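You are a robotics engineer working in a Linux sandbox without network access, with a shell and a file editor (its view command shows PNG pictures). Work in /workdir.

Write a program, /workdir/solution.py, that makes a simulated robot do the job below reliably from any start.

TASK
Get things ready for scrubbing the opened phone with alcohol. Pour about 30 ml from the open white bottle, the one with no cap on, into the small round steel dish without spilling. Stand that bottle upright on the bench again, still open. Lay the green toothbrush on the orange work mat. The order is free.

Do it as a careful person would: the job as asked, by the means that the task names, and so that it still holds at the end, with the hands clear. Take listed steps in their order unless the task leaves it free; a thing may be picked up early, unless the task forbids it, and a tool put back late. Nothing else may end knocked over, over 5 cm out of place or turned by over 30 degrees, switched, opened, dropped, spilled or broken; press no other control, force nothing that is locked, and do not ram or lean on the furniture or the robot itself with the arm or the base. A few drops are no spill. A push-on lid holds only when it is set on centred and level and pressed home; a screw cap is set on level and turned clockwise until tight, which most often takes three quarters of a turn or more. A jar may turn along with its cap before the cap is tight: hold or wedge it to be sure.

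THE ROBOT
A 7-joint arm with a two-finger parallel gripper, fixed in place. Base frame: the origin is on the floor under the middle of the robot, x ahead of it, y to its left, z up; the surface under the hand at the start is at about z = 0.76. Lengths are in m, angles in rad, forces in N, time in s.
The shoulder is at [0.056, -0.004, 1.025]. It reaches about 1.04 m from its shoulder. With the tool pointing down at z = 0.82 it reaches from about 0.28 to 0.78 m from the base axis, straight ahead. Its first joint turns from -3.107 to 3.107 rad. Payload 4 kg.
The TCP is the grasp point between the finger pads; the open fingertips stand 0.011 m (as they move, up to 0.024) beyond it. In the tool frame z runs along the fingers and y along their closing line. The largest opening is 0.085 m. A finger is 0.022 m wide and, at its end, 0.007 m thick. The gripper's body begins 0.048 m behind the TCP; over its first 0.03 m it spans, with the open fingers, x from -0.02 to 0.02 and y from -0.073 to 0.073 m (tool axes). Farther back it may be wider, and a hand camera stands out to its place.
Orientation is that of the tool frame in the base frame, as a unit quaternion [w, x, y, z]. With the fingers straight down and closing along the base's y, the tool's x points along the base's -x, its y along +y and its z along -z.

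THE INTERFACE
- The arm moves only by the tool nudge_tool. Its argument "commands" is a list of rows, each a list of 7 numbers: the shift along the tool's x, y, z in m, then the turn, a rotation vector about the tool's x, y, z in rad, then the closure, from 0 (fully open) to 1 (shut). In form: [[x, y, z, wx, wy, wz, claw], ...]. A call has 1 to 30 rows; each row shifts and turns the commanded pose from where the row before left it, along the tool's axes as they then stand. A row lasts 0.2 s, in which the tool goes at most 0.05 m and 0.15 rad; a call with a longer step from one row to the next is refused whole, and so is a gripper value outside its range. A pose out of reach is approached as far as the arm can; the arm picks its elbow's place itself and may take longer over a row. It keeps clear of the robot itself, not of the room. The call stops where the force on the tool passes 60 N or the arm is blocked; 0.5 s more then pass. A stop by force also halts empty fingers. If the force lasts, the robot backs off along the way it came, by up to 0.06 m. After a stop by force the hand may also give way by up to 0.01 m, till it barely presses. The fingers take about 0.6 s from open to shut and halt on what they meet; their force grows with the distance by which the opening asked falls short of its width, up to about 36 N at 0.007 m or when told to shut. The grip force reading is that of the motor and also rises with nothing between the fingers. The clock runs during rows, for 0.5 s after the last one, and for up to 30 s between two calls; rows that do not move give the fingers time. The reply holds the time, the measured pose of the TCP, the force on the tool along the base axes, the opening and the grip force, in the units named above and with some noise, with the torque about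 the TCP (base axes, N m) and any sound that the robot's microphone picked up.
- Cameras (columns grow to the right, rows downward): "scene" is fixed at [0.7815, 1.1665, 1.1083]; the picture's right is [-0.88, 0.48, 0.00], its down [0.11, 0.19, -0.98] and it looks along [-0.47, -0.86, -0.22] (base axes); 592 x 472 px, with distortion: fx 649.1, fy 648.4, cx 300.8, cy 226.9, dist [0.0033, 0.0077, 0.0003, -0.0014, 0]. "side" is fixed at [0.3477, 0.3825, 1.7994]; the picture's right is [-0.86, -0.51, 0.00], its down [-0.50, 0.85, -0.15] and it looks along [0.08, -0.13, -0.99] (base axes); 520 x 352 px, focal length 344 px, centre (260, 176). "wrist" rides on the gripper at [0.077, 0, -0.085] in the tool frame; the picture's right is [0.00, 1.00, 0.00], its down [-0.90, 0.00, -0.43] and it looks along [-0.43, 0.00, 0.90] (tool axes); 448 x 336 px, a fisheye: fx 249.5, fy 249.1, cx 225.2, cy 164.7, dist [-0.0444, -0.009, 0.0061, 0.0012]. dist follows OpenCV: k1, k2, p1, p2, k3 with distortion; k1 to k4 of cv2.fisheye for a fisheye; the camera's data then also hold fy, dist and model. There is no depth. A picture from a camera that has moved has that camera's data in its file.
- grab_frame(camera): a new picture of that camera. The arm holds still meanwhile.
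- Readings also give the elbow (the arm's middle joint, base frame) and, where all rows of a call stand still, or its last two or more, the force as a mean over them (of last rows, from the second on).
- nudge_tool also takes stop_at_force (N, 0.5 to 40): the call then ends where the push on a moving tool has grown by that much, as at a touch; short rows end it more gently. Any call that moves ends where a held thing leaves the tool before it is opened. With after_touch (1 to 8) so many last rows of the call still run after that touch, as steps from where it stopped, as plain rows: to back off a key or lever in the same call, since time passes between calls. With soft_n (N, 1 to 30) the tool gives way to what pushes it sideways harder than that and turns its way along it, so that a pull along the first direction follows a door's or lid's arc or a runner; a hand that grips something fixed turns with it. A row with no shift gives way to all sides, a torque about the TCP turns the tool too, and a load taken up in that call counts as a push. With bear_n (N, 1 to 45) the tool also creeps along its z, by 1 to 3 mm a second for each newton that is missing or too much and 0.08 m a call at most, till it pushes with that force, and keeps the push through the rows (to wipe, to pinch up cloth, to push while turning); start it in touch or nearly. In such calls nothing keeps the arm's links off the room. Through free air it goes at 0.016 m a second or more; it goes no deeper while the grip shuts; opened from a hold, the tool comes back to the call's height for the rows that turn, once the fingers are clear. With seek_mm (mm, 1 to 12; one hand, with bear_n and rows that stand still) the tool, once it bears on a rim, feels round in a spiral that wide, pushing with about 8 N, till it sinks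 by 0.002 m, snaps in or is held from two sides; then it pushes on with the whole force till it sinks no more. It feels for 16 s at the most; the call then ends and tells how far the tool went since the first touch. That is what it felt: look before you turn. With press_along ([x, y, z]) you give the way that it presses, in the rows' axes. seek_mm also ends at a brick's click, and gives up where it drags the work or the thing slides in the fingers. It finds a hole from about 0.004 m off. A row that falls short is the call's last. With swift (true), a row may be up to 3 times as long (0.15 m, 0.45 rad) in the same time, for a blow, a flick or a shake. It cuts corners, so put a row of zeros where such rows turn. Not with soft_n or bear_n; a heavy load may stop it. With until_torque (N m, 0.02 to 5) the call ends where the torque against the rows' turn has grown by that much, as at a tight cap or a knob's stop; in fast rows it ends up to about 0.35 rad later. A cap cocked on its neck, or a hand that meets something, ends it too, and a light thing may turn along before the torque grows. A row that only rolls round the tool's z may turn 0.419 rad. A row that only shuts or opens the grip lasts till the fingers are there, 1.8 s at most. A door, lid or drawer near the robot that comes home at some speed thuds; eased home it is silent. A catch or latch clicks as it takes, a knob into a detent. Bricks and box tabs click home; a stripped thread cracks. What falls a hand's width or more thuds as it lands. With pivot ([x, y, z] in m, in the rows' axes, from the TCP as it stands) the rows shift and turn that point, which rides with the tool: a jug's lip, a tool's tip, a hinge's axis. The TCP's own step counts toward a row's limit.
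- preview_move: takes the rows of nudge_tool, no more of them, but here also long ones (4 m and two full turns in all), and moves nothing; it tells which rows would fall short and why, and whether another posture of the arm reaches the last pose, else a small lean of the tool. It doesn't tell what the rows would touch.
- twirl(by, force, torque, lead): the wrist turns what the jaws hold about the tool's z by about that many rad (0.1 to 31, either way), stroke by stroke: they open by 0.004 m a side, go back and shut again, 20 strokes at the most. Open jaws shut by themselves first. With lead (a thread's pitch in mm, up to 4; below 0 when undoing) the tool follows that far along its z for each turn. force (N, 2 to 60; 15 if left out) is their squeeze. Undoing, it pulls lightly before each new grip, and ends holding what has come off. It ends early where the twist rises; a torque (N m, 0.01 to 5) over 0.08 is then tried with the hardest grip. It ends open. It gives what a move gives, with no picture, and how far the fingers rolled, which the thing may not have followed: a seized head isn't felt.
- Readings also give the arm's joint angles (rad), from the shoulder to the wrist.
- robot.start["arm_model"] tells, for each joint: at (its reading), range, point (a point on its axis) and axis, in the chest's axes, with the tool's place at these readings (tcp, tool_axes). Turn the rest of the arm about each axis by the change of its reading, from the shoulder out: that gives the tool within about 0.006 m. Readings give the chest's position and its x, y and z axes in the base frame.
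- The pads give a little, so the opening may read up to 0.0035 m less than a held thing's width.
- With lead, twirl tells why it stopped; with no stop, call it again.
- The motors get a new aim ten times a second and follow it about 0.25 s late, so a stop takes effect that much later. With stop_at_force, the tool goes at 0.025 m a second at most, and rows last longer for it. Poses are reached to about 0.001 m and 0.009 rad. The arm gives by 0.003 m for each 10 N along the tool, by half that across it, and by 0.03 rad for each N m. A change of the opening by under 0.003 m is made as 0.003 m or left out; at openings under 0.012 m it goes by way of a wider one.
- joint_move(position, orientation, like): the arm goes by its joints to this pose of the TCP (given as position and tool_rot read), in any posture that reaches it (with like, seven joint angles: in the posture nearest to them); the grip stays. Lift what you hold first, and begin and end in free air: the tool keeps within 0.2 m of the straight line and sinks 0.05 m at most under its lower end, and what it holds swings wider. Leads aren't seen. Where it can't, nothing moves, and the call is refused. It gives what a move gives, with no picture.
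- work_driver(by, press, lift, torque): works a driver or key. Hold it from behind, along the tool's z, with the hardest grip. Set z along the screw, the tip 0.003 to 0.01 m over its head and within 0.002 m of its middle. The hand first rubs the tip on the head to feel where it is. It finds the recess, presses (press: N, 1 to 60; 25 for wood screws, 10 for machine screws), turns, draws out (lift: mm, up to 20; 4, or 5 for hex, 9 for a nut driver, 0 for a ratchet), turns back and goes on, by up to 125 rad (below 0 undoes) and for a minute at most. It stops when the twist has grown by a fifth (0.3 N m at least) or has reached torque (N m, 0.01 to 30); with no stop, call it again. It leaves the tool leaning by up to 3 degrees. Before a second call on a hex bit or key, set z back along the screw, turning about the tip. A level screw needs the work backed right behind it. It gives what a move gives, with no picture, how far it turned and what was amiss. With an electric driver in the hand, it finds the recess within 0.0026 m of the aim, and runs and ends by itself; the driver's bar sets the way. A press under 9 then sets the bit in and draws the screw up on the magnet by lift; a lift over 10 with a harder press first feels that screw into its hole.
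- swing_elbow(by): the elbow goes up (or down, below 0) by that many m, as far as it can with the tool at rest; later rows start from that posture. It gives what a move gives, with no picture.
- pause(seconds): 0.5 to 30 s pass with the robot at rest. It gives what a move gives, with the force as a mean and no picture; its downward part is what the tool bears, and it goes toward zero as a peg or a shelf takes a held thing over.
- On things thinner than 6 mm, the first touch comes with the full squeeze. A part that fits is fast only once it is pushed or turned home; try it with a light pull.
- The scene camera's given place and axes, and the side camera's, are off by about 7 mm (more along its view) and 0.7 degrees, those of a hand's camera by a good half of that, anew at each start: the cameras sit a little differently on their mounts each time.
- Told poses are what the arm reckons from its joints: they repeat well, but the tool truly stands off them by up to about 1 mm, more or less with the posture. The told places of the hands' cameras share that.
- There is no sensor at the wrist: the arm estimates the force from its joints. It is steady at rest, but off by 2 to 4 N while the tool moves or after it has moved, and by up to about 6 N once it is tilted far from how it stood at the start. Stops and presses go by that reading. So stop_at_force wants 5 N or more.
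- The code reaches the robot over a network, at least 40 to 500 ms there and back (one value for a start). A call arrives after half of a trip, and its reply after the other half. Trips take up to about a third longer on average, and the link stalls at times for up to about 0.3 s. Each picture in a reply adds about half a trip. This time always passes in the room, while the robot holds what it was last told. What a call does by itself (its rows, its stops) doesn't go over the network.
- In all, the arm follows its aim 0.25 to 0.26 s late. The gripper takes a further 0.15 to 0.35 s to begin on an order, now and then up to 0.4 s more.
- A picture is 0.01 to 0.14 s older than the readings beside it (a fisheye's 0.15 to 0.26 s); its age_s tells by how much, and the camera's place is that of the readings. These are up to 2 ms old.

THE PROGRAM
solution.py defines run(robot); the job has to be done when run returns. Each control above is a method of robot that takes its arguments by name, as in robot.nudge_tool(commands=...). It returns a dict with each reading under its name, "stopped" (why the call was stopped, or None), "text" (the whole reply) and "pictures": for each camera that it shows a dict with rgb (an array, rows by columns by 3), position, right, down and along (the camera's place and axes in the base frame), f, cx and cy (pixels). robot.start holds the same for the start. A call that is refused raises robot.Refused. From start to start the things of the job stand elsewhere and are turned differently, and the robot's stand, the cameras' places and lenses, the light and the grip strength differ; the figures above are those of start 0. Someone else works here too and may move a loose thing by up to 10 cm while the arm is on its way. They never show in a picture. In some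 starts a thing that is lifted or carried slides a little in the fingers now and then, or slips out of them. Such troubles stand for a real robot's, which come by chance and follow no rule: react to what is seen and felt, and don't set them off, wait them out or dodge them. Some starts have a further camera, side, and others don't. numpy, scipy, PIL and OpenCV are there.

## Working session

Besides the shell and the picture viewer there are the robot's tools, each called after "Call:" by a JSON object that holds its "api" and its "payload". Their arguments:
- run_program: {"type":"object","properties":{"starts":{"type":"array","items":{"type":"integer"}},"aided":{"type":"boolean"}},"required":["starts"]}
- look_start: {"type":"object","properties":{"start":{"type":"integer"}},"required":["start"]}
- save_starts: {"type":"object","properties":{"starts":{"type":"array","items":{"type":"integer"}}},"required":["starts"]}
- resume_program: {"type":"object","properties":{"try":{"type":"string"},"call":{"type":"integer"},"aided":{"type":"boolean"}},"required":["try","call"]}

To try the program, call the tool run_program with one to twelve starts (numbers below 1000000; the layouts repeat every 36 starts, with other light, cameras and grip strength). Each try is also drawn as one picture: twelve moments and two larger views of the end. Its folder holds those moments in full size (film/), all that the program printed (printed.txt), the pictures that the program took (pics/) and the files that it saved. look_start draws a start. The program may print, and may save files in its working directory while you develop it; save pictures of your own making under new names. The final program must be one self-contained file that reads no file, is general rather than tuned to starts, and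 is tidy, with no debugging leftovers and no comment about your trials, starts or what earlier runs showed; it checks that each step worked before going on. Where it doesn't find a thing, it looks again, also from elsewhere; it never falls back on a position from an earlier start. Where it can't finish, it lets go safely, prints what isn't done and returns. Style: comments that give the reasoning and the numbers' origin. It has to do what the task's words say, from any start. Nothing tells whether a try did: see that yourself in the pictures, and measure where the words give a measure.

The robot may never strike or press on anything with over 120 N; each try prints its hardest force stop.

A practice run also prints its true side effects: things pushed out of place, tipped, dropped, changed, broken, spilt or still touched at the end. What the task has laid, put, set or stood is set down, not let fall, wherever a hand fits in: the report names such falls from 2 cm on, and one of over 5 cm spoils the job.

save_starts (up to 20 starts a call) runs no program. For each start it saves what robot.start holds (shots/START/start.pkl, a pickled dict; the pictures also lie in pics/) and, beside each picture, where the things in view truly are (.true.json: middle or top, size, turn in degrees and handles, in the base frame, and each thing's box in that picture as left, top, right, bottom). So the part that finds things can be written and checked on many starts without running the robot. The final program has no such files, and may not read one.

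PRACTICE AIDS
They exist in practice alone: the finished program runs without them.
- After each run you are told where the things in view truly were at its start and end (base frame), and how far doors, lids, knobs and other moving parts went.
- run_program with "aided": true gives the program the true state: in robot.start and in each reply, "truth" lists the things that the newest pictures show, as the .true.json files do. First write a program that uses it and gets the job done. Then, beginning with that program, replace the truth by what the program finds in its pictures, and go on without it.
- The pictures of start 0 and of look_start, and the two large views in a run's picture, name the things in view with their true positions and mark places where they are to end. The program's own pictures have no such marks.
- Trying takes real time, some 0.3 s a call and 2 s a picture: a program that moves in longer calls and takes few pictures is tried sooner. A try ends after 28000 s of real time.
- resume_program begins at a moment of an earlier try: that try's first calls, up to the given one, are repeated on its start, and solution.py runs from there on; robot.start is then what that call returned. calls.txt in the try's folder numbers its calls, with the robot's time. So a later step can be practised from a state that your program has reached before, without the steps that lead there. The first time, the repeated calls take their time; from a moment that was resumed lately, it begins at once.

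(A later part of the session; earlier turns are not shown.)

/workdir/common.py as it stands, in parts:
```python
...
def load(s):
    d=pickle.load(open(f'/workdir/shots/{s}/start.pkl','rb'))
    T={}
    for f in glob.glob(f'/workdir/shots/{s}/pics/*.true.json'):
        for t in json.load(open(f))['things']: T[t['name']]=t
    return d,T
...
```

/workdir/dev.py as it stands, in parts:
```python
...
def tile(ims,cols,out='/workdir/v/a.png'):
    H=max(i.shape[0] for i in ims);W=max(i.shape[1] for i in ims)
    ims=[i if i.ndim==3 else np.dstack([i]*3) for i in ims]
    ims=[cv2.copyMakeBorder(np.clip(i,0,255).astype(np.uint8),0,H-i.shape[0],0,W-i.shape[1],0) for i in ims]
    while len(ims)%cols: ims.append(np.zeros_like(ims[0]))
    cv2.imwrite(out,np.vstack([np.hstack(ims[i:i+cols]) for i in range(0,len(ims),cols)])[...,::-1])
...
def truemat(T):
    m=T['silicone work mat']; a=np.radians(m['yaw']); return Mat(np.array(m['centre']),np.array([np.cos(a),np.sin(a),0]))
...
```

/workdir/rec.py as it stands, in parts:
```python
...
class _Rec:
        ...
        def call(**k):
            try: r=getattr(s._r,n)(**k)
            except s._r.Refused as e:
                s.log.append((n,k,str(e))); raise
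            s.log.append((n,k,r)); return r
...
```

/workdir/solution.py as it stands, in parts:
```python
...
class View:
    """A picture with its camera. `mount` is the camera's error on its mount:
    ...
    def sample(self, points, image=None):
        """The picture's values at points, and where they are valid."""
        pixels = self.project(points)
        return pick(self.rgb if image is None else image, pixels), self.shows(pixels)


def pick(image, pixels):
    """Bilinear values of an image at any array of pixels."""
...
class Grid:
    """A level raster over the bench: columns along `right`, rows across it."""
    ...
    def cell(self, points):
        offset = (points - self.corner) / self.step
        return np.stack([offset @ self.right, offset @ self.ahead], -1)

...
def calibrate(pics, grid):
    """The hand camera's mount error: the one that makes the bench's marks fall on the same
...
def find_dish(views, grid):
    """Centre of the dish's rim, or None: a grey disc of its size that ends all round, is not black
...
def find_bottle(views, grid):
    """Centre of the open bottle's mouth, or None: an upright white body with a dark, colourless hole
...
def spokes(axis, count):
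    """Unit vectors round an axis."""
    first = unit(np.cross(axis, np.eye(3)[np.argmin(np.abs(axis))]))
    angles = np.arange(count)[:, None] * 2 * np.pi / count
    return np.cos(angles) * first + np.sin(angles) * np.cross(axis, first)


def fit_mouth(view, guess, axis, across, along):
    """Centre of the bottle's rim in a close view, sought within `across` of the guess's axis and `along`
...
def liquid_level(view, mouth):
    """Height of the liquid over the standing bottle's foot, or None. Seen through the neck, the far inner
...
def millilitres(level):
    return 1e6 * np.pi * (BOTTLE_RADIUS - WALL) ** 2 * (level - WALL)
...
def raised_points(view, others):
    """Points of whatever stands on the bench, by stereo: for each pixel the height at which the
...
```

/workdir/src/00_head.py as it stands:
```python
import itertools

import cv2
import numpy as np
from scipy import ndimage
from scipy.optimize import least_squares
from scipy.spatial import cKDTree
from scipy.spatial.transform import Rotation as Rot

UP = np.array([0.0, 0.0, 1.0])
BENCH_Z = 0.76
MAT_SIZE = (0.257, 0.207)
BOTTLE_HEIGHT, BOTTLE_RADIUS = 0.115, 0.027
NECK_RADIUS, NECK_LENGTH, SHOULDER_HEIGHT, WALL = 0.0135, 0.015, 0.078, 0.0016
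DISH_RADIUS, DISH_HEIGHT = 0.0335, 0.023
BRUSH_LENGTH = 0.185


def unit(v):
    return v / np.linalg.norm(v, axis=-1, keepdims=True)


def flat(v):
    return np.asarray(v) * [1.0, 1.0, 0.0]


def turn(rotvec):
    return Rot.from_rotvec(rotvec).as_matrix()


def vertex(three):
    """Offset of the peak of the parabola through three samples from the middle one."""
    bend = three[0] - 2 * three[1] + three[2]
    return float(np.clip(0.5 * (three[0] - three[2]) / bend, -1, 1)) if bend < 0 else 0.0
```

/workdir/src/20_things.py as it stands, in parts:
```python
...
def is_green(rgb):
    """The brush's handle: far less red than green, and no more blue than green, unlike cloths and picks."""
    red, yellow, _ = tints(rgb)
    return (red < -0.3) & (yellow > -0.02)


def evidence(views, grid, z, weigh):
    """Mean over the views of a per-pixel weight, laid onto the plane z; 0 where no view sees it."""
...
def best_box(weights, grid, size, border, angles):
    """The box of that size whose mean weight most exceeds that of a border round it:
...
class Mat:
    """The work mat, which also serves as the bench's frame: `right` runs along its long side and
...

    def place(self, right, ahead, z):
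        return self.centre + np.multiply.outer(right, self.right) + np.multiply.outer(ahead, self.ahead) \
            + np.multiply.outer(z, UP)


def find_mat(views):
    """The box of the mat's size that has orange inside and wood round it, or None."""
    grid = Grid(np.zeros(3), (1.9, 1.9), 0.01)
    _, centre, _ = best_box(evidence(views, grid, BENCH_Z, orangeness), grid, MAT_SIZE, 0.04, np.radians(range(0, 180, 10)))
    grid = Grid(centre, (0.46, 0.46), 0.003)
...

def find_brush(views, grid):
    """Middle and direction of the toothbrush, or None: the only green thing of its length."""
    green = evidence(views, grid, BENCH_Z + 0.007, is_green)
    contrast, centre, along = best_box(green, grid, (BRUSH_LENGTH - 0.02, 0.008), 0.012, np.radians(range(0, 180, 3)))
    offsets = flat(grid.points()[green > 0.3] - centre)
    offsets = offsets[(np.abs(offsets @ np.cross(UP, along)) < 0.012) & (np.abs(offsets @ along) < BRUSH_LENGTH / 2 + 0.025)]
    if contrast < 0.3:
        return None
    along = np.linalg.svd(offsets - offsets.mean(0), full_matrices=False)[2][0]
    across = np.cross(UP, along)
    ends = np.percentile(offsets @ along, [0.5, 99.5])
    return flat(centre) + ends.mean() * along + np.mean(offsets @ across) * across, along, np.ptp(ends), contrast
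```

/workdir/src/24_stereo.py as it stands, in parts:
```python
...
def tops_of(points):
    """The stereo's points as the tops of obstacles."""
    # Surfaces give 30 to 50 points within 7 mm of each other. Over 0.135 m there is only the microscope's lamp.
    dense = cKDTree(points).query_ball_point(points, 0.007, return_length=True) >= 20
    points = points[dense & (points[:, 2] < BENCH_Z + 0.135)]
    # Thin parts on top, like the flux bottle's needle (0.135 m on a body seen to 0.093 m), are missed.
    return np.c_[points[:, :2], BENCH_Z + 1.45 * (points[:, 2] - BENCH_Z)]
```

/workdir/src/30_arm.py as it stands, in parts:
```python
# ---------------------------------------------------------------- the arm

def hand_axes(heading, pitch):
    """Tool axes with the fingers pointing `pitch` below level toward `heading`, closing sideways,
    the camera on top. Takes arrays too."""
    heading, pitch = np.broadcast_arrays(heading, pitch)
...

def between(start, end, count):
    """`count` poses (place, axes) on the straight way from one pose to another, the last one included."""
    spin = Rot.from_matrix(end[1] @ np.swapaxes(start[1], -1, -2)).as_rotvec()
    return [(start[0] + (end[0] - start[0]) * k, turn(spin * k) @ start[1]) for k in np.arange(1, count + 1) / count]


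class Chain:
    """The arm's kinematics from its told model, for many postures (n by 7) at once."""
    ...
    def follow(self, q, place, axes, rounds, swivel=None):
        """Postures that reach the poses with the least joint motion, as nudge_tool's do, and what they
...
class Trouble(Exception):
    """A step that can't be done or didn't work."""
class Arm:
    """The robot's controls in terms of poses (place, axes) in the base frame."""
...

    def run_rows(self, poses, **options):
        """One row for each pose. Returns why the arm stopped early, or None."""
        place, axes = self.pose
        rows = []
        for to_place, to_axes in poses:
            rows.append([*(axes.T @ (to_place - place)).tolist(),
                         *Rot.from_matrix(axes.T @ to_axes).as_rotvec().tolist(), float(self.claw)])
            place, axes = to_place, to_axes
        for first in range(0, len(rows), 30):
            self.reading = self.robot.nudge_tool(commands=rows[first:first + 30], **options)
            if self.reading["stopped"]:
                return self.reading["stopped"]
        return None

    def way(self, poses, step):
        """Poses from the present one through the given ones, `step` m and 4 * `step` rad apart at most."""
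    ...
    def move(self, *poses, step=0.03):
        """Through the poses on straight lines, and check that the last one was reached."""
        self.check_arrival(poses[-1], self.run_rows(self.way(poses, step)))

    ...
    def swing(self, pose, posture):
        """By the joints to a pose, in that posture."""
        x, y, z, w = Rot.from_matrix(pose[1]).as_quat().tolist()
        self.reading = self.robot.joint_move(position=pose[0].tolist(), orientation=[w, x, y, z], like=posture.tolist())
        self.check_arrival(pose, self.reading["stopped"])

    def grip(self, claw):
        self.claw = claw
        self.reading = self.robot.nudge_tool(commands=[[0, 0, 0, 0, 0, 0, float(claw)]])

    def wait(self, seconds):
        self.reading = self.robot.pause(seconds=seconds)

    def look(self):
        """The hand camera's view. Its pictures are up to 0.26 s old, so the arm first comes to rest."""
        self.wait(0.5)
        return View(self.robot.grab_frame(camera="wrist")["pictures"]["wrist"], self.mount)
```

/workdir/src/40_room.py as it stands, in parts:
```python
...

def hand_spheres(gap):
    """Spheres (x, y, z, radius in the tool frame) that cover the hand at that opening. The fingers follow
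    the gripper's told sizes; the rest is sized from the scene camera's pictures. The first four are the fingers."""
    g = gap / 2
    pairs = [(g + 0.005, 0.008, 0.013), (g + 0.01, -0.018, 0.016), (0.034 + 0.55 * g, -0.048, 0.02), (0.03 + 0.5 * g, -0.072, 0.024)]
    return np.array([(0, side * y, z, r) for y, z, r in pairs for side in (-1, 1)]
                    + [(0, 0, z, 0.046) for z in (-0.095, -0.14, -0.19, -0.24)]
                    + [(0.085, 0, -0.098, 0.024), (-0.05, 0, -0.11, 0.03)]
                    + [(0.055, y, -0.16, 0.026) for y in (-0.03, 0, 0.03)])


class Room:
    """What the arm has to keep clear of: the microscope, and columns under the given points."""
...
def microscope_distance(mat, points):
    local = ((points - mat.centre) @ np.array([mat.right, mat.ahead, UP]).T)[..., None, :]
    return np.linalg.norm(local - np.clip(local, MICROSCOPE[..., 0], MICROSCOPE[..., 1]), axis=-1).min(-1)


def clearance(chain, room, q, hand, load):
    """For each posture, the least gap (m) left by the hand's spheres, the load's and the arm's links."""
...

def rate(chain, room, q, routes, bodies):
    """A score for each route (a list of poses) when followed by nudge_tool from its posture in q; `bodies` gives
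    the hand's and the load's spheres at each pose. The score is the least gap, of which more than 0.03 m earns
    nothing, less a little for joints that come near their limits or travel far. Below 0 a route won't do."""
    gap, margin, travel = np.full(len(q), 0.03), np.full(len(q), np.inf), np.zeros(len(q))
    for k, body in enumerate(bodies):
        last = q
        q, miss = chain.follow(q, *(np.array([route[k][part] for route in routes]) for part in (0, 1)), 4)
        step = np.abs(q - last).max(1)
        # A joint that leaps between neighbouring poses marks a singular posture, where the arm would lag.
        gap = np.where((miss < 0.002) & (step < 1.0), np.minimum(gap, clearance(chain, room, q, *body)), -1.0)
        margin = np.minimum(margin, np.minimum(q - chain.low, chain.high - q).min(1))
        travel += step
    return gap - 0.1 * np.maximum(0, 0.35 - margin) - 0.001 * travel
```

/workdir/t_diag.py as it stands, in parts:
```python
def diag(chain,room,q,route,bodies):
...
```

View /workdir/v/a.png

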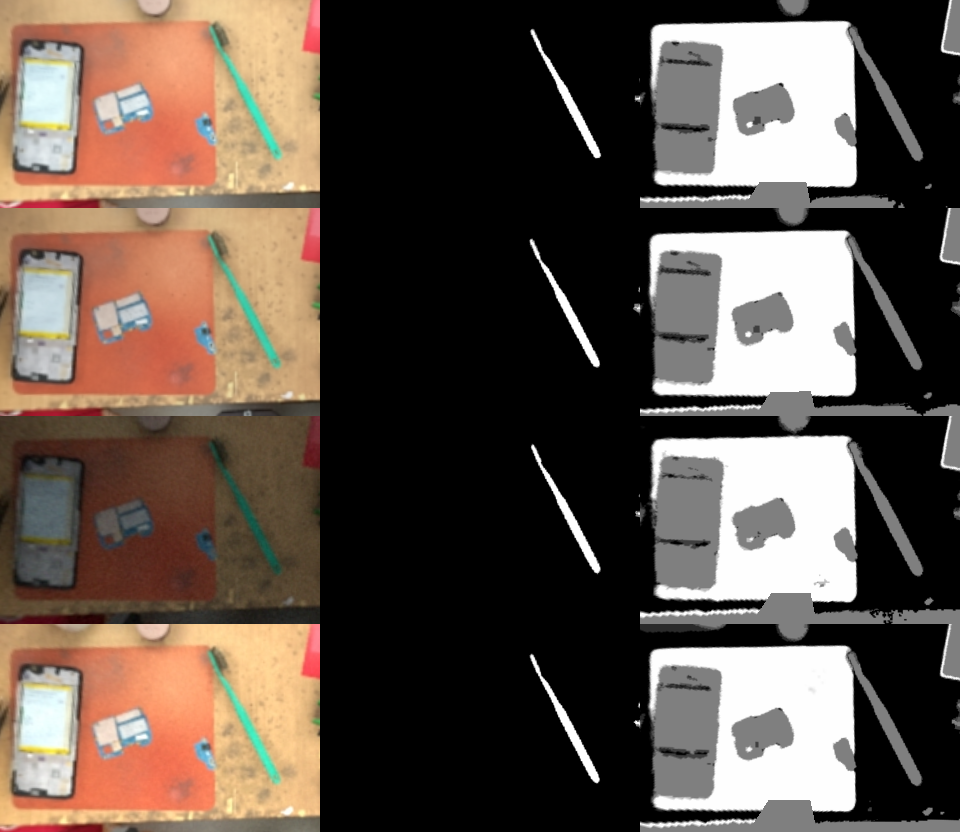

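```bash
cd /workdir && python - <<'E'
s=open('src/20_things.py').read()
s=s[:s.index("def find_brush")]+'''def find_brush(views, grid):
    """Middle and direction of the toothbrush, or None: the only green thing of its length."""
    # The handle's outline lies 6 to 8 mm over the bench.
    green = evidence(views, grid, BENCH_Z + 0.007, is_green)
    contrast, centre, along = best_box(green, grid, (BRUSH_LENGTH - 0.02, 0.008), 0.012, np.radians(range(0, 180, 3)))
    # The whole brush scores 0.75; the syringe's plunger, a quarter as long, can't get near half of that.
    if contrast < 0.4:
        return None
    offsets = flat(grid.points()[green > 0.3] - centre)
    offsets = offsets[(np.abs(offsets @ np.cross(UP, along)) < 0.012) & (np.abs(offsets @ along) < BRUSH_LENGTH / 2 + 0.025)]
    along = np.linalg.svd(offsets - offsets.mean(0), full_matrices=False)[2][0]
    across = np.cross(UP, along)
    ends = np.percentile(offsets @ along, [0.5, 99.5])
    return flat(centre) + ends.mean() * along + np.mean(offsets @ across) * across, along


def free_strip(views, mat):
    """Middle and direction of the place on the mat where the brush is farthest from its edges and from the parts on it."""
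    grid = Grid(mat.centre, MAT_SIZE, 0.002, mat.right)
    # The brush itself is no obstacle, should part of it lie on the mat already.
    own = ndimage.binary_dilation(evidence(views, grid, MAT_Z, is_green) > 0.2, iterations=4)
    free = ndimage.median_filter((evidence(views, grid, MAT_Z, orangeness) > 0.4) | own, 3)
    room = (ndimage.distance_transform_edt(np.pad(free, 1))[1:-1, 1:-1] * grid.step).astype(np.float32)
    room = np.minimum(np.pad(room, 1), 0.025)
    # Only over the mat's right half has the upright hand room beside the microscope.
    middles = grid.points(0.0)[:, grid.shape[1] // 2 + 10:].reshape(-1, 3)
    best = (-np.inf,)
    for angle in np.radians(range(0, 180, 5)):
        along = np.cos(angle) * mat.right + np.sin(angle) * mat.ahead
        gaps = pick(room, 1 + grid.cell(middles[:, None] + np.linspace(-0.5, 0.5, 25)[:, None] * BRUSH_LENGTH * along))
        scores = gaps.min(1) + gaps.mean(1)
        if scores.max() > best[0]:
            best = scores.max(), middles[scores.argmax()], along
    return best[1:]
'''
s=s.replace('''    def place(self, right, ahead, z):
        return self.centre + np.multiply.outer(right, self.right) + np.multiply.outer(ahead, self.ahead) \\
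            + np.multiply.outer(z, UP)
''','''    def place(self, right, ahead, z):
        return self.centre + right * self.right + ahead * self.ahead + z * UP

    def local(self, points):
        return (points - self.centre) @ np.array([self.right, self.ahead, UP]).T

    def bears(self, points):
        return bool(np.all(np.abs(self.local(points)[..., :2]) < np.array(MAT_SIZE) / 2))
''')
open('src/20_things.py','w').write(s)
s=open('src/00_head.py').read()
s=s.replace("MAT_SIZE = (0.257, 0.207)","MAT_SIZE, MAT_Z = (0.257, 0.207), BENCH_Z + 0.002")
open('src/00_head.py','w').write(s)

s=open('src/40_room.py').read()
s=s.replace("    local = ((points - mat.centre) @ np.array([mat.right, mat.ahead, UP]).T)[..., None, :]\n","    local = mat.local(points)[..., None, :]\n")
s=s[:s.index("def rate(")]+'''def rate(chain, room, q, routes, bodies):
    """A score for each route (a list of poses) when followed by nudge_tool from its posture in q; `bodies` gives
    the hand's and the load's spheres at each pose. The score is the least gap, of which more than 0.03 m earns
    nothing, less a little for joints that come near their limits or travel far."""
    gap, margin, travel = np.full(len(q), 0.03), np.full(len(q), np.inf), np.zeros(len(q))
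    for k, body in enumerate(bodies):
        last = q
        q, miss = chain.follow(q, *stack([route[k] for route in routes]), 4)
        step = np.abs(q - last).max(1)
        # A joint that leaps between neighbouring poses marks a singular posture, where the arm would lag.
        gap = np.where((miss < 0.002) & (step < 0.8), np.minimum(gap, clearance(chain, room, q, *body)), -1.0)
        margin = np.minimum(margin, np.minimum(q - chain.low, chain.high - q).min(1))
        travel += step
    return gap - 0.1 * np.maximum(0, 0.35 - margin) - 0.001 * travel


def rank(chain, room, choices, route, bodies):
    """(score, choice, posture to begin in) for each choice, the best first; route(choice) gives its poses."""
    # The elbow on top, or swung to the right, away from the microscope.
    swivels = [0.0, -0.5, -1.0]
    routes = [poses for choice in choices for poses in [route(choice)] * len(swivels)]
    q, _ = chain.posture(*stack([poses[0] for poses in routes]), np.tile(swivels, len(choices)))
    scores = rate(chain, room, q, routes, bodies).reshape(len(choices), -1)
    q = q.reshape(len(choices), -1, 7)
    return [(scores[k].max(), choices[k], q[k, scores[k].argmax()]) for k in np.argsort(-scores.max(1))]
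'''
s=s.replace('''def hand_spheres(gap):''','''NO_LOAD = np.zeros((0, 4))
# Boxes, spheres and stereo each overstate sizes by some millimetres, so a score a little below 0 still passes.
LEAST_SCORE = -0.008


def hand_spheres(gap):''').replace("])\n\n\nNO_LOAD","])\nNO_LOAD")
open('src/40_room.py','w').write(s)

s=open('src/30_arm.py').read()
s=s.replace('''def between(start, end, count):''','''def stack(poses):
    return np.array([place for place, _ in poses]), np.array([axes for _, axes in poses])


def raised(pose, height):
    return pose[0] + height * UP, pose[1]


def between(start, end, count):''')
s=s.replace('''        self.reading = self.robot.joint_move(position=pose[0].tolist(), orientation=[w, x, y, z], like=posture.tolist())
''','''        self.call("joint_move", position=pose[0].tolist(), orientation=[w, x, y, z], like=posture.tolist())
''').replace('''            self.reading = self.robot.nudge_tool(commands=rows[first:first + 30], **options)
''','''            self.call("nudge_tool", commands=rows[first:first + 30], **options)
''').replace('''    def grip(self, claw):
        self.claw = claw
        self.reading = self.robot.nudge_tool(commands=[[0, 0, 0, 0, 0, 0, float(claw)]])
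''','''    def grip(self, gap):
        """Open or shut to that gap; 0 is the firmest grip."""
        self.claw = 1 - gap / OPEN
        self.call("nudge_tool", commands=[[0, 0, 0, 0, 0, 0, float(self.claw)]])
''').replace("self.reading = self.robot.pause(seconds=seconds)",'self.call("pause", seconds=seconds)').replace('''    def run_rows(self''','''    def call(self, control, **arguments):
        try:
            self.reading = getattr(self.robot, control)(**arguments)
        except self.robot.Refused as refusal:
            raise Trouble(f"{control} was refused: {refusal}") from refusal

    def run_rows(self''').replace("# ---------------------------------------------------------------- the arm\n","# ---------------------------------------------------------------- the arm\n\nOPEN = 0.085\n\n")
open('src/30_arm.py','w').write(s)
E
cat > src/50_bottle.py <<'E'
# ---------------------------------------------------------------- poses with the bottle

# The hand camera looks down the neck onto the liquid's edge when the tool, pitched so, is at these heights on the bottle's axis.
PEEK_PITCH, PEEK_HEIGHTS = np.radians(35), (0.068, 0.08, 0.06)
# 9 mm to spare on each side of the bottle, and slimmer between its neighbours than fully open.
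BOTTLE_OPENING = 0.072
# The bottle's foot passes over the dish's rim, and is not high enough to come to much harm if it slips.
CARRY_HEIGHT = 0.035


class Hold:
    """A side grip on the bottle's straight part: the fingers' pitch, and the TCP's height over the foot.
    `up` and `mouth` are the bottle's axis and the centre of its rim in the tool frame."""

    def __init__(self, pitch, height):
        self.pitch, self.height = pitch, height
        self.up = np.array([np.cos(pitch), 0, -np.sin(pitch)])
        self.mouth = (BOTTLE_HEIGHT - height) * self.up
        self.spheres = np.array([(*((h - height) * self.up), r)
                                 for h, r in ((0.02, 0.03), (0.045, 0.029), (0.07, 0.029), (0.104, 0.017))])


# The first keeps the hand well over the clutter; the flatter one takes less room when pouring beside the microscope.
HOLDS = (Hold(np.radians(30), 0.048), Hold(np.radians(20), 0.056))


def peek_pose(bottle, heading, height=PEEK_HEIGHTS[0]):
    return flat(bottle) + (BENCH_Z + height) * UP, hand_axes(heading, PEEK_PITCH)


def way_in(bottle, heading):
    """The poses before the peek: high enough to come to by the joints, then with the fingertips 2 cm short of the bottle."""
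    place, axes = peek_pose(bottle, heading)
    near = place - 0.07 * axes[:, 2], axes
    return [raised(near, 0.11), near]


def grasp_pose(bottle, heading, hold):
    return flat(bottle) + (BENCH_Z + hold.height) * UP, hand_axes(heading, hold.pitch)


def pour_pose(dish, hold, way, mouth, tilt):
    """The pose that tilts the bottle by `tilt` toward the dish. The tilt comes from a roll about the fingers, so
    that the arm barely moves; `way` is the fingers' heading, the side to roll to (1 is right) and their final pitch."""
    heading, side, pitch = way
    pitch = hold.pitch + (pitch - hold.pitch) * min(1, tilt / np.radians(60))
    # The bottle's axis is hold.up; its upward part after pitch and roll has to be cos(tilt).
    roll = np.arccos(np.clip((np.cos(tilt) - np.sin(hold.pitch) * np.sin(pitch)) / (np.cos(hold.pitch) * np.cos(pitch)), -1, 1))
    axes = hand_axes(heading, pitch) @ turn([0, 0, side * roll])
    toward = unit(flat(axes @ hold.up)) if tilt > 0.01 else side * axes[:, 1]
    # The lip starts beside the dish and is over it from 35 degrees on. It ends 5 mm short of the centre, as
    # the stream arcs forward, and 27 mm over the rim, which the bottle's belly then clears by 13 mm.
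    short = 0.005 + 0.06 * (1 - np.sin(tilt))
    height = max(CARRY_HEIGHT + BOTTLE_HEIGHT * np.cos(tilt) + (BOTTLE_RADIUS - NECK_RADIUS) * np.sin(tilt), DISH_HEIGHT + 0.027)
    lip = flat(dish) - short * toward + (BENCH_Z + height) * UP
    return lip - NECK_RADIUS * (toward * np.cos(tilt) - UP * np.sin(tilt)) - axes @ mouth, axes


def plan_pour(chain, room, bottle, dish, hold):
    """(score, (heading of the grasp, way of the pour), posture to begin in). Grasps and pours are ranked
    apart first, and the best of each are then tried together with the carry between them."""
    def fetch(heading):
        high, near = way_in(bottle, heading)
        grasp = grasp_pose(bottle, heading, hold)
        return [high, *between(high, near, 2), *between(near, peek_pose(bottle, heading), 2), grasp, raised(grasp, CARRY_HEIGHT)]

    def tip(way):
        return [pour_pose(dish, hold, way, hold.mouth, tilt) for tilt in np.radians([0, 16, 32, 48, 64, 79, 94])]

    empty, holding = (hand_spheres(BOTTLE_OPENING), NO_LOAD), (hand_spheres(2 * BOTTLE_RADIUS), hold.spheres)
    fetching, carrying, tipping = [empty] * 6 + [holding], [holding] * 7, [holding] * 7
    headings = list(room.mat.heading + np.radians(np.arange(-60, 136, 7.5)))
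    ways = list(itertools.product(headings, (-1, 1), np.radians([20, 27, 35])))
    fetches = {heading: fetch(heading) for _, heading, _ in rank(chain, room, headings, fetch, fetching)[:10]}
    tips = {way: tip(way) for _, way, _ in rank(chain, room, ways, tip, tipping)[:14]}

    def whole(choice):
        before, after = fetches[choice[0]], tips[choice[1]]
        return before + between(before[-1], after[0], len(carrying) + 1)[:-1] + after

    return rank(chain, room, list(itertools.product(fetches, tips)), whole, fetching + carrying + tipping)[0]


def pour_angle(keep):
    """The tilt at which the brisk pour leaves `keep` ml in the bottle. Measured by the liquid's level:
    80 ml stay at 87 degrees and 50.5 ml at 93, in a straight line between."""
    return np.radians(np.clip(89 - (keep - 70.4) / 4.87, 78, 98))
E
cat > src/60_job.py <<'E'
# ---------------------------------------------------------------- the job

# Places to look from, in the mat's frame: right, ahead, z, and the fingers' heading and pitch in degrees. All are
# over 0.2 m from the microscope and above all else. Between them they see each spot within reach from two sides.
HOME = (0.17, -0.08, 1.05, 0, 65)
STATIONS = [(0.32, 0.02, 1.0, -15, 55), (0.22, 0.12, 1.0, 55, 50), (0.11, 0.02, 1.0, 15, 60)]
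OTHER_STATIONS = [(0.36, 0.1, 1.0, 25, 50), (0.16, 0.08, 1.0, 5, 45), (0.14, -0.04, 1.0, 30, 50)]
TRIES = 5


class Job:
    def __init__(self, robot):
        self.robot = robot
        self.arm = Arm(robot)
        self.mat = self.room = self.views = self.tops = self.grid = None
        self.calibrated = False
        self.first_ml = None
        self.poured = 0.0
        self.last_pour = None

    # ------------------------------------------------ finding the way about

    def get_bearings(self):
        """Find the mat, and with it the microscope, and take the hand away from there."""
        pics = self.robot.start["pictures"]
        views = [View(pics["scene"]), View(pics["wrist"])]
        self.mat = find_mat(views)
        for _ in range(2):
            if self.mat is None:
                # Straight up is the one way known to be free, and it widens the hand camera's view.
                self.arm.move(raised(self.arm.pose, 0.06))
                views = [View(self.robot.grab_frame(camera="scene")["pictures"]["scene"]), self.arm.look()]
                self.mat = find_mat(views)
        if self.mat is None:
            raise Trouble("the orange mat isn't to be seen")
        self.room = Room(self.mat, np.zeros((0, 3)))
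        place, axes = self.arm.pose
        right = self.mat.local(place)[0]
        if right < 0.15:
            # Beside the microscope the hand mustn't turn, as its camera stands out. It first goes straight to the right.
            self.arm.move((place + max(0, 0.05 - right) * self.mat.right - 0.02 * self.mat.ahead, axes),
                          (self.mat.place(0.17, -0.1, max(place[2], 1.06)), axes))

    def station(self, right, ahead, z, heading, pitch):
        pose = self.mat.place(right, ahead, z), hand_axes(self.mat.heading + np.radians(heading), np.radians(pitch))
        return pose, self.arm.chain.posture(*stack([pose]), 0.0)[0][0]

    def travel(self, pose, posture):
        """By the joints to a pose: directly, or by way of home where that leaves more room."""
        def gap(*postures):
            q = np.concatenate([np.linspace(a, b, 12) for a, b in itertools.pairwise(postures)])
            return min(0.03, clearance(self.arm.chain, self.room, q, hand_spheres(OPEN), NO_LOAD).min())

        home = self.station(*HOME)
        if gap(self.arm.joints, home[1], posture) > gap(self.arm.joints, posture) + 0.002:
            self.arm.swing(*home)
        self.arm.swing(pose, posture)

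    def survey(self, stations):
        """Look over the bench. From each station there are three views 35 mm apart, for the stereo."""
        arm = self.arm
        arm.grip(OPEN)
        self.travel(*self.station(*HOME))
        groups = [[arm.look().pic]]
        for station in stations:
            (place, axes), posture = self.station(*station)
            self.travel((place, axes), posture)
            groups.append([arm.look().pic])
            for side in (axes[:, 1], axes[:, 0]):
                arm.move((place + 0.035 * side, axes))
                groups[-1].append(arm.look().pic)
        pics = [group[0] for group in groups]
        if not self.calibrated:
            mount, misfit = calibrate(pics, Grid(self.mat.place(0.18, 0.13, 0), (0.62, 0.56), 0.00125, self.mat.right))
            # A good fit leaves about 1 mm.
            if misfit > 0.002:
                raise Trouble("the hand camera's views don't agree")
            arm.mount, self.calibrated = mount, True
        self.views = [View(pic, arm.mount) for pic in pics]
        self.mat = find_mat(self.views) or self.mat
        self.grid = Grid(self.mat.place(0.17, 0.12, 0), (0.76, 0.66), 0.002, self.mat.right)
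        triplets = [[View(pic, arm.mount) for pic in group] for group in groups[1:]]
        points = np.concatenate([raised_points(first, others) for first, *others in triplets])
        # The microscope overhangs the bench, so its own points mustn't become columns.
        self.tops = tops_of(points[microscope_distance(self.mat, points) > 0.035])
        self.room = Room(self.mat, self.tops)

    def attempt(self, step):
        """Run a step till it works; after each failure look over the bench anew, from other places in turn."""
        for count in range(TRIES):
            try:
                if count or self.views is None:
                    self.survey(OTHER_STATIONS if count in (2, 4) else STATIONS)
                step()
                return True
            except Trouble as trouble:
                print(f"Looking again: {trouble}.")
        return False

    # ------------------------------------------------ the pour

    def pour(self):
        arm = self.arm
        bottle, dish = find_bottle(self.views, self.grid), find_dish(self.views, self.grid)
        if bottle is None or dish is None:
            raise Trouble(f"the {'open bottle' if bottle is None else 'dish'} isn't to be seen")
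        # The stereo draws things up to 0.01 m too wide. The dish's place is known to 3 mm and needs less
        # margin than the stereo's findings, so its rim is entered 0.01 m low.
        others = self.tops[(np.linalg.norm(flat(self.tops - bottle), axis=1) > BOTTLE_RADIUS + 0.015)
                           & (np.linalg.norm(flat(self.tops - dish), axis=1) > DISH_RADIUS + 0.012)]
        room = Room(self.mat, np.concatenate([others, dish - 0.01 * UP + DISH_RADIUS * spokes(UP, 24)]))
        (score, (heading, way), posture), hold = max(((plan_pour(arm.chain, room, bottle, dish, hold), hold) for hold in HOLDS),
                                                     key=lambda plan: plan[0][0])
        DEBUG('plan', score, np.degrees([heading - self.mat.heading, way[0] - self.mat.heading, way[2], hold.pitch]), way[1], posture, bottle, dish)
        if score < LEAST_SCORE:
            raise Trouble("there is no room to pour")
        arm.grip(BOTTLE_OPENING)
        way_out = way_in(bottle, heading)[:1]
        self.travel(way_out[0], posture)
        try:
            bottle = self.standing_mouth(arm.look(), bottle)
            way_out = way_in(bottle, heading)[::-1]
            arm.move(way_out[0], step=0.02)
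            bottle = self.standing_mouth(arm.look(), bottle)
            for _ in range(TRIES):
                bottle = self.gauge(bottle, heading)
                # A smaller shortfall is left: a thin top-up would creep down the neck.
                if self.poured > WANTED_ML - 4.5:
                    return
                bottle = self.pour_once(bottle, heading, dish, hold, way)
                way_out = way_in(bottle, heading)[::-1]
            raise Trouble("the dish still hasn't got enough")
        finally:
            arm.run_rows(arm.way(way_out, 0.02))

    def standing_mouth(self, view, guess):
        mouth = fit_mouth(view, flat(guess) + (BENCH_Z + BOTTLE_HEIGHT) * UP, UP, 0.008, 0.004)
        DEBUG('mouth', mouth)
        if mouth is None:
            raise Trouble("the bottle isn't standing where it was")
        return mouth

    def gauge(self, bottle, heading):
        """Look into the standing bottle and bring `poured` up to date. Returns the bottle's place."""
        for height in PEEK_HEIGHTS:
            self.arm.move(peek_pose(bottle, heading, height), step=0.012)
            view = self.arm.look()
            bottle = self.standing_mouth(view, bottle)
            level = liquid_level(view, bottle)
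            DEBUG('level', level, level and millilitres(level))
            if level is not None:
                if self.last_pour is None:
                    self.first_ml = millilitres(level)
                self.poured = self.first_ml - millilitres(level)
                return bottle
        raise Trouble("the liquid's level isn't to be seen")

    def held_mouth(self, hold):
        """The view, and the centre of the held bottle's rim in the tool frame (None if it isn't seen)."""
        view = self.arm.look()
        place, axes = self.arm.pose
        # A bottle slides down, not up: the search covers 8 mm above to 32 mm below its proper place.
        mouth = fit_mouth(view, place + axes @ (hold.mouth - 0.012 * hold.up), axes @ hold.up, 0.01, 0.02)
        DEBUG('held', None if mouth is None else axes.T @ (mouth - place) - hold.mouth, self.arm.gap)
        return view, None if mouth is None else axes.T @ (mouth - place)

    def holds_bottle(self):
        return abs(self.arm.gap - 2 * BOTTLE_RADIUS) < 0.006

    def pour_once(self, bottle, heading, dish, hold, way):
        """Take the bottle, pour, and stand it on the bench again. Returns its place."""
        arm = self.arm
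        top = pour_angle(self.first_ml - WANTED_ML)
        if self.last_pour is not None:
            # A top-up goes on from the last tilt by what that fell short.
            top = self.last_pour + top - pour_angle(self.first_ml - self.poured)
        grasp = grasp_pose(bottle, heading, hold)
        arm.move(grasp, step=0.012)
        arm.grip(0)
        trail = []
        try:
            mouth = self.held_mouth(hold)[1] if self.holds_bottle() else None
            if mouth is None or np.linalg.norm(mouth - hold.mouth) > 0.006:
                raise Trouble("the fingers didn't close on the bottle as they should")

            def go(*poses):
                trail.append([arm.pose, *poses[:-1]])
                arm.move(*poses, step=0.015)

            def tilted(*tilts):
                return [pour_pose(dish, hold, way, mouth, tilt) for tilt in tilts]

            def steady():
                """The view, if the bottle sits as it did. 2 mm at the mouth could be 1.7 degrees of tilt, or 8 ml."""
                view, now = self.held_mouth(hold)
                if now is None or np.linalg.norm(now - mouth) > 0.002:
                    raise Slipped
                return view

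            go(raised(grasp, CARRY_HEIGHT))
            steady()
            go(*tilted(0.0))
            steady()
            # At 50 degrees the dish has come out from behind the bottle, and nothing flows yet.
            go(*tilted(*np.radians(np.arange(5, 51, 5))))
            view = steady()
            go(*tilted(*np.linspace(np.radians(50), top - np.radians(20), 5)[1:]))
            steady()
            # A slow start or end lets the liquid creep down the neck and drip beside the dish. So the last 20
            # degrees go in a second each way, with 2.4 s at the top, as when pour_angle was measured.
            degrees = [16, 12, 8, 4] + [0] * 13 + [4.5, 9, 13.5, 18]
            self.last_pour = top
            DEBUG('top', np.degrees(top))
            arm.run_rows(tilted(*(top - np.radians(degrees))))
            trail[-1].append(tilted(top - np.radians(20))[0])
            arm.wait(0.5)
        except Slipped:
            print("The bottle has shifted in the fingers; it is set down and taken anew.")
        finally:
            bottle = self.put_back(trail, grasp, hold)
        return bottle

    def put_back(self, trail, grasp, hold):
        """Back along the trail, stand the bottle where it was, and let go. Returns its place."""
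        arm = self.arm
        way_back = [pose for leg in trail[1:] for pose in leg][::-1]
        if way_back and self.holds_bottle():
            arm.run_rows(arm.way(way_back, 0.015))
        place = grasp[0]
        if trail and self.holds_bottle():
            mouth = self.held_mouth(hold)[1]
            slid = 0.03 if mouth is None else (hold.mouth - mouth) @ hold.up
            arm.run_rows(arm.way([raised(grasp, min(slid + 0.004, CARRY_HEIGHT))], 0.008))
            # The last millimetres go by touch, aimed 3 mm too low; 8 N is twice the force reading's wander.
            stopped = arm.run_rows(arm.way([raised(grasp, -0.003)], 0.0012), stop_at_force=8)
            DEBUG('down', stopped, arm.pose[0] - grasp[0], arm.reading['contact_force'])
        arm.grip(BOTTLE_OPENING)
        return place

    # ------------------------------------------------ the brush

    def lay_brush(self):
        arm = self.arm
        found = find_brush(self.views, self.grid)
        if found is None:
            raise Trouble("the toothbrush isn't to be seen")
        if self.on_mat(*found):
            return
        spot, strip = free_strip(self.views, self.mat)

        def poses(brush, along, signs):
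            """Poses at the brush and at its new place, the fingers straight down and the camera over one end."""
            return [(middle + (z + TIP_REACH) * UP, hand_axes(np.arctan2(*(sign * direction)[1::-1]), np.pi / 2))
                    for middle, direction, sign, z in ((brush, along, signs[0], MAT_Z if self.mat.bears(brush) else BENCH_Z),
                                                       (spot, strip, signs[1], MAT_Z + 0.001))]

        def route(signs):
            take, leave = poses(*found, signs)
            return [raised(take, HOVER), raised(take, HOVER / 2), take,
                    *between(raised(take, BRUSH_LIFT), raised(leave, BRUSH_LIFT), 6), leave, raised(leave, HOVER / 2), raised(leave, HOVER)]

        room = Room(self.mat, self.tops[self.tops[:, 2] > BENCH_Z + 0.03])
        score, signs, posture = rank(arm.chain, room, list(itertools.product((-1, 1), (-1, 1))), route,
                                     [(hand_spheres(BRUSH_OPENING), NO_LOAD)] * 12)[0]
        DEBUG('brush', found, spot, strip, score, signs, posture)
        if score < LEAST_SCORE:
            raise Trouble("there is no room to take the toothbrush")
        arm.grip(OPEN)
        self.travel(raised(poses(*found, signs)[0], HOVER), posture)
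        try:
            brush, along = self.brush_below(found[0])
            along = along * np.sign(along @ found[1])
            if np.linalg.norm(brush - found[0]) > 0.015 or along @ found[1] < np.cos(0.15):
                raise Trouble("the toothbrush has been moved")
            take, leave = poses(brush, along, signs)
            arm.move(raised(take, 0.04), step=0.02)
            line = brush + (BENCH_Z + 0.007) * UP + np.linspace(-0.02, 0.06, 20)[:, None] * take[1][:, 0]
            view = arm.look()
            DEBUG('line', view.sample(line, is_green(view.rgb).astype(np.float32))[0].mean())
            if view.sample(line, is_green(view.rgb).astype(np.float32))[0].mean() < 0.6:
                raise Trouble("the toothbrush has been moved")
            arm.grip(BRUSH_OPENING)
            arm.move(take, step=0.008)
            arm.grip(0)
            for pose, step in ((None, 0), (raised(take, BRUSH_LIFT), 0.008), (raised(leave, BRUSH_LIFT), 0.012), (leave, 0.005)):
                if pose is not None:
                    arm.move(pose, step=step)
                DEBUG('gap', arm.gap, arm.reading['contact_force'])
                # The handle is about 0.01 m thick; empty fingers close to under 0.002 m.
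                if arm.gap < 0.003:
                    raise Trouble("the toothbrush isn't in the fingers")
        finally:
            arm.grip(BRUSH_OPENING)
            place, axes = arm.pose
            arm.run_rows(arm.way([(flat(place) + (BENCH_Z + TIP_REACH + HOVER) * UP, axes)], 0.02))
            arm.grip(OPEN)
        if not self.on_mat(*self.brush_below(spot)):
            raise Trouble("the toothbrush isn't fully on the mat")

    def brush_below(self, place):
        found = find_brush([self.arm.look()], Grid(place, (0.3, 0.3), 0.0015))
        DEBUG('below', found)
        if found is None:
            raise Trouble("the toothbrush isn't under the hand")
        return found

    def on_mat(self, brush, along):
        # A tip may stand out by 5 mm, which is about how well brush and mat are seen.
        return self.mat.bears(brush + np.outer([-1, 1], (BRUSH_LENGTH / 2 - 0.005) * along))


class Slipped(Exception):
    """The held thing has shifted in the fingers."""


WANTED_ML = 30.0
# Shut fingertips stand 0.024 m beyond the TCP; they are to stay 2 mm over the surface.
TIP_REACH = 0.026
HOVER, BRUSH_LIFT, BRUSH_OPENING = 0.16, 0.018, 0.032


def run(robot):
    job = Job(robot)
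    try:
        job.get_bearings()
    except Trouble as trouble:
        print(f"Not done: the pour and the toothbrush, since {trouble}.")
        return
    if job.attempt(job.pour):
        print(f"Poured {job.poured:.0f} ml into the dish; the bottle stands on the bench again.")
    else:
        print(f"Not done: the pour ({job.poured:.0f} ml measured so far).")
    if job.attempt(job.lay_brush):
        print("The toothbrush lies on the mat.")
    else:
        print("Not done: the toothbrush isn't on the mat.")
E
cat >> rec.py <<'E'
def DEBUG(*a):
    np.set_printoptions(precision=4,suppress=True,linewidth=200); print('#',*[round(float(x),4) if isinstance(x,float) else x for x in a])
E
cat src/*.py rec.py > solution.py; python -c "import solution"
cat > t_plan2.py <<'E'
exec(open('dev.py').read())
from common import load
exec(open('t_diag.py').read())
_rate=rate
def rate(chain,room,q,routes,bodies):
    global LAST
    sc=_rate(chain,room,q,routes,bodies); i=sc.argmax(); LAST=(chain,room,q[i],routes[i],bodies); return sc
pts,c,r,B,D=pickle.load(open('tops.pkl','rb'))[0]; m0=Mat(c,r)
p=tops_of(pts[microscope_distance(m0,pts)>.035]); p=p[(np.linalg.norm(flat(p-B),axis=1)>.042)&(np.linalg.norm(flat(p-D),axis=1)>.0455)]; L=m0.local(p)
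if __name__=='__main__':
  for s in [int(a) for a in sys.argv[1:]] or range(36):
    d,T=load(s); mat=truemat(T); B=np.array(T['alcohol refill bottle']['centre']); D=np.array(T['steel dish']['centre'])
    room=Room(mat,np.concatenate([mat.centre+L@np.array([mat.right,mat.ahead,UP]),flat(D)+UP*.773+.0335*spokes(UP,24)]))
    for hold in HOLDS:
        t=time.time()
        sc,(h,(hp,side,pe)),q=plan_pour(Chain(d),room,B,D,hold)
        print('%2d g%2.0f %.4f h %4.0f | hp %4.0f side %2d pe %2.0f sw %.1f'%(s,np.degrees(hold.pitch),sc,np.degrees(h-mat.heading),np.degrees(hp-mat.heading),side,np.degrees(pe),q[2]),diag(*LAST),'%.1fs'%(time.time()-t))
E
python t_plan2.py 0 7 15 21 26 32 33
```

```text
 0 g30 0.0230 h   30 | hp   22 side -1 pe 35 sw -1.0 bench 0.025@5/13 thing 0.028@20/19[0.13, 0.24, 0.77] | margin 0.82 q4@2 travel 1.7 max 0.16 1.2s
 0 g20 0.0098 h   30 | hp   30 side -1 pe 35 sw -1.0 bench 0.012@5/13 thing 0.028@20/19[0.13, 0.24, 0.77] | margin 0.63 q2@5 travel 1.8 max 0.36 1.2s
 7 g30 0.0039 h   60 | hp   22 side -1 pe 35 sw -1.0 mic 0.006@6/4 thing 0.006@4/1[-0.03, 0.2, 0.82] bench 0.025@5/13 | margin 0.55 q7@20 travel 2.0 max 0.17 1.2s
 7 g20 0.0036 h   60 | hp   22 side -1 pe 35 sw -1.0 thing 0.006@5/1[-0.03, 0.2, 0.82] mic 0.006@6/4 bench 0.012@5/13 | margin 0.47 q7@20 travel 2.3 max 0.34 1.2s
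15 g30 -0.0095 h   53 | hp  120 side  1 pe 27 sw -1.0 thing -0.007@20/12[-0.01, 0.21, 0.84] mic 0.000@19/2 bench 0.024@19/5 | margin 0.51 q6@14 travel 2.8 max 0.31 1.3s
15 g20 -0.0027 h   45 | hp  112 side  1 pe 27 sw -1.0 thing 0.000@20/12[-0.01, 0.21, 0.85] mic 0.001@19/2 bench 0.012@5/13 link 0.015@5/11 | margin 0.61 q6@15 travel 2.8 max 0.27 1.3s
21 g30 0.0102 h   75 | hp  112 side  1 pe 20 sw -1.0 mic 0.013@16/19 thing 0.014@20/12[-0.0, 0.21, 0.84] bench 0.016@20/5 | margin 0.52 q6@20 travel 2.4 max 0.30 1.1s
21 g20 0.0093 h   75 | hp  105 side  1 pe 20 sw -1.0 bench 0.012@5/13 mic 0.013@18/0 thing 0.027@19/3[0.0, 0.12, 0.77] | margin 0.61 q6@0 travel 2.4 max 0.27 1.2s
26 g30 -0.0014 h   68 | hp  112 side  1 pe 27 sw -1.0 thing 0.001@20/12[-0.01, 0.21, 0.84] mic 0.002@19/2 bench 0.024@19/5 | margin 0.45 q6@14 travel 2.6 max 0.31 1.4s
26 g20 0.0031 h   68 | hp  105 side  1 pe 27 sw -1.0 mic 0.006@19/2 bench 0.012@5/13 thing 0.013@20/12[0.0, 0.22, 0.85] | margin 0.54 q6@15 travel 2.4 max 0.27 1.4s
32 g30 0.0022 h   83 | hp  112 side  1 pe 20 sw -1.0 mic 0.005@16/19 thing 0.007@20/12[-0.0, 0.22, 0.84] bench 0.016@20/5 | margin 0.51 q6@0 travel 2.3 max 0.29 1.3s
32 g20 0.0082 h   83 | hp  112 side  1 pe 20 sw -1.0 thing 0.011@20/12[0.0, 0.22, 0.84] bench 0.012@5/13 mic 0.013@18/0 | margin 0.51 q6@0 travel 2.4 max 0.26 1.4s
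33 g30 0.0228 h   38 | hp   38 side -1 pe 35 sw -1.0 bench 0.025@5/13 thing 0.027@5/13[0.37, 0.07, 0.8] | margin 0.55 q7@20 travel 1.8 max 0.18 1.2s
33 g20 0.0097 h   38 | hp   38 side -1 pe 35 sw -1.0 bench 0.012@5/13 thing 0.023@5/13[0.37, 0.07, 0.8] | margin 0.56 q7@20 travel 1.9 max 0.32 1.2s
```

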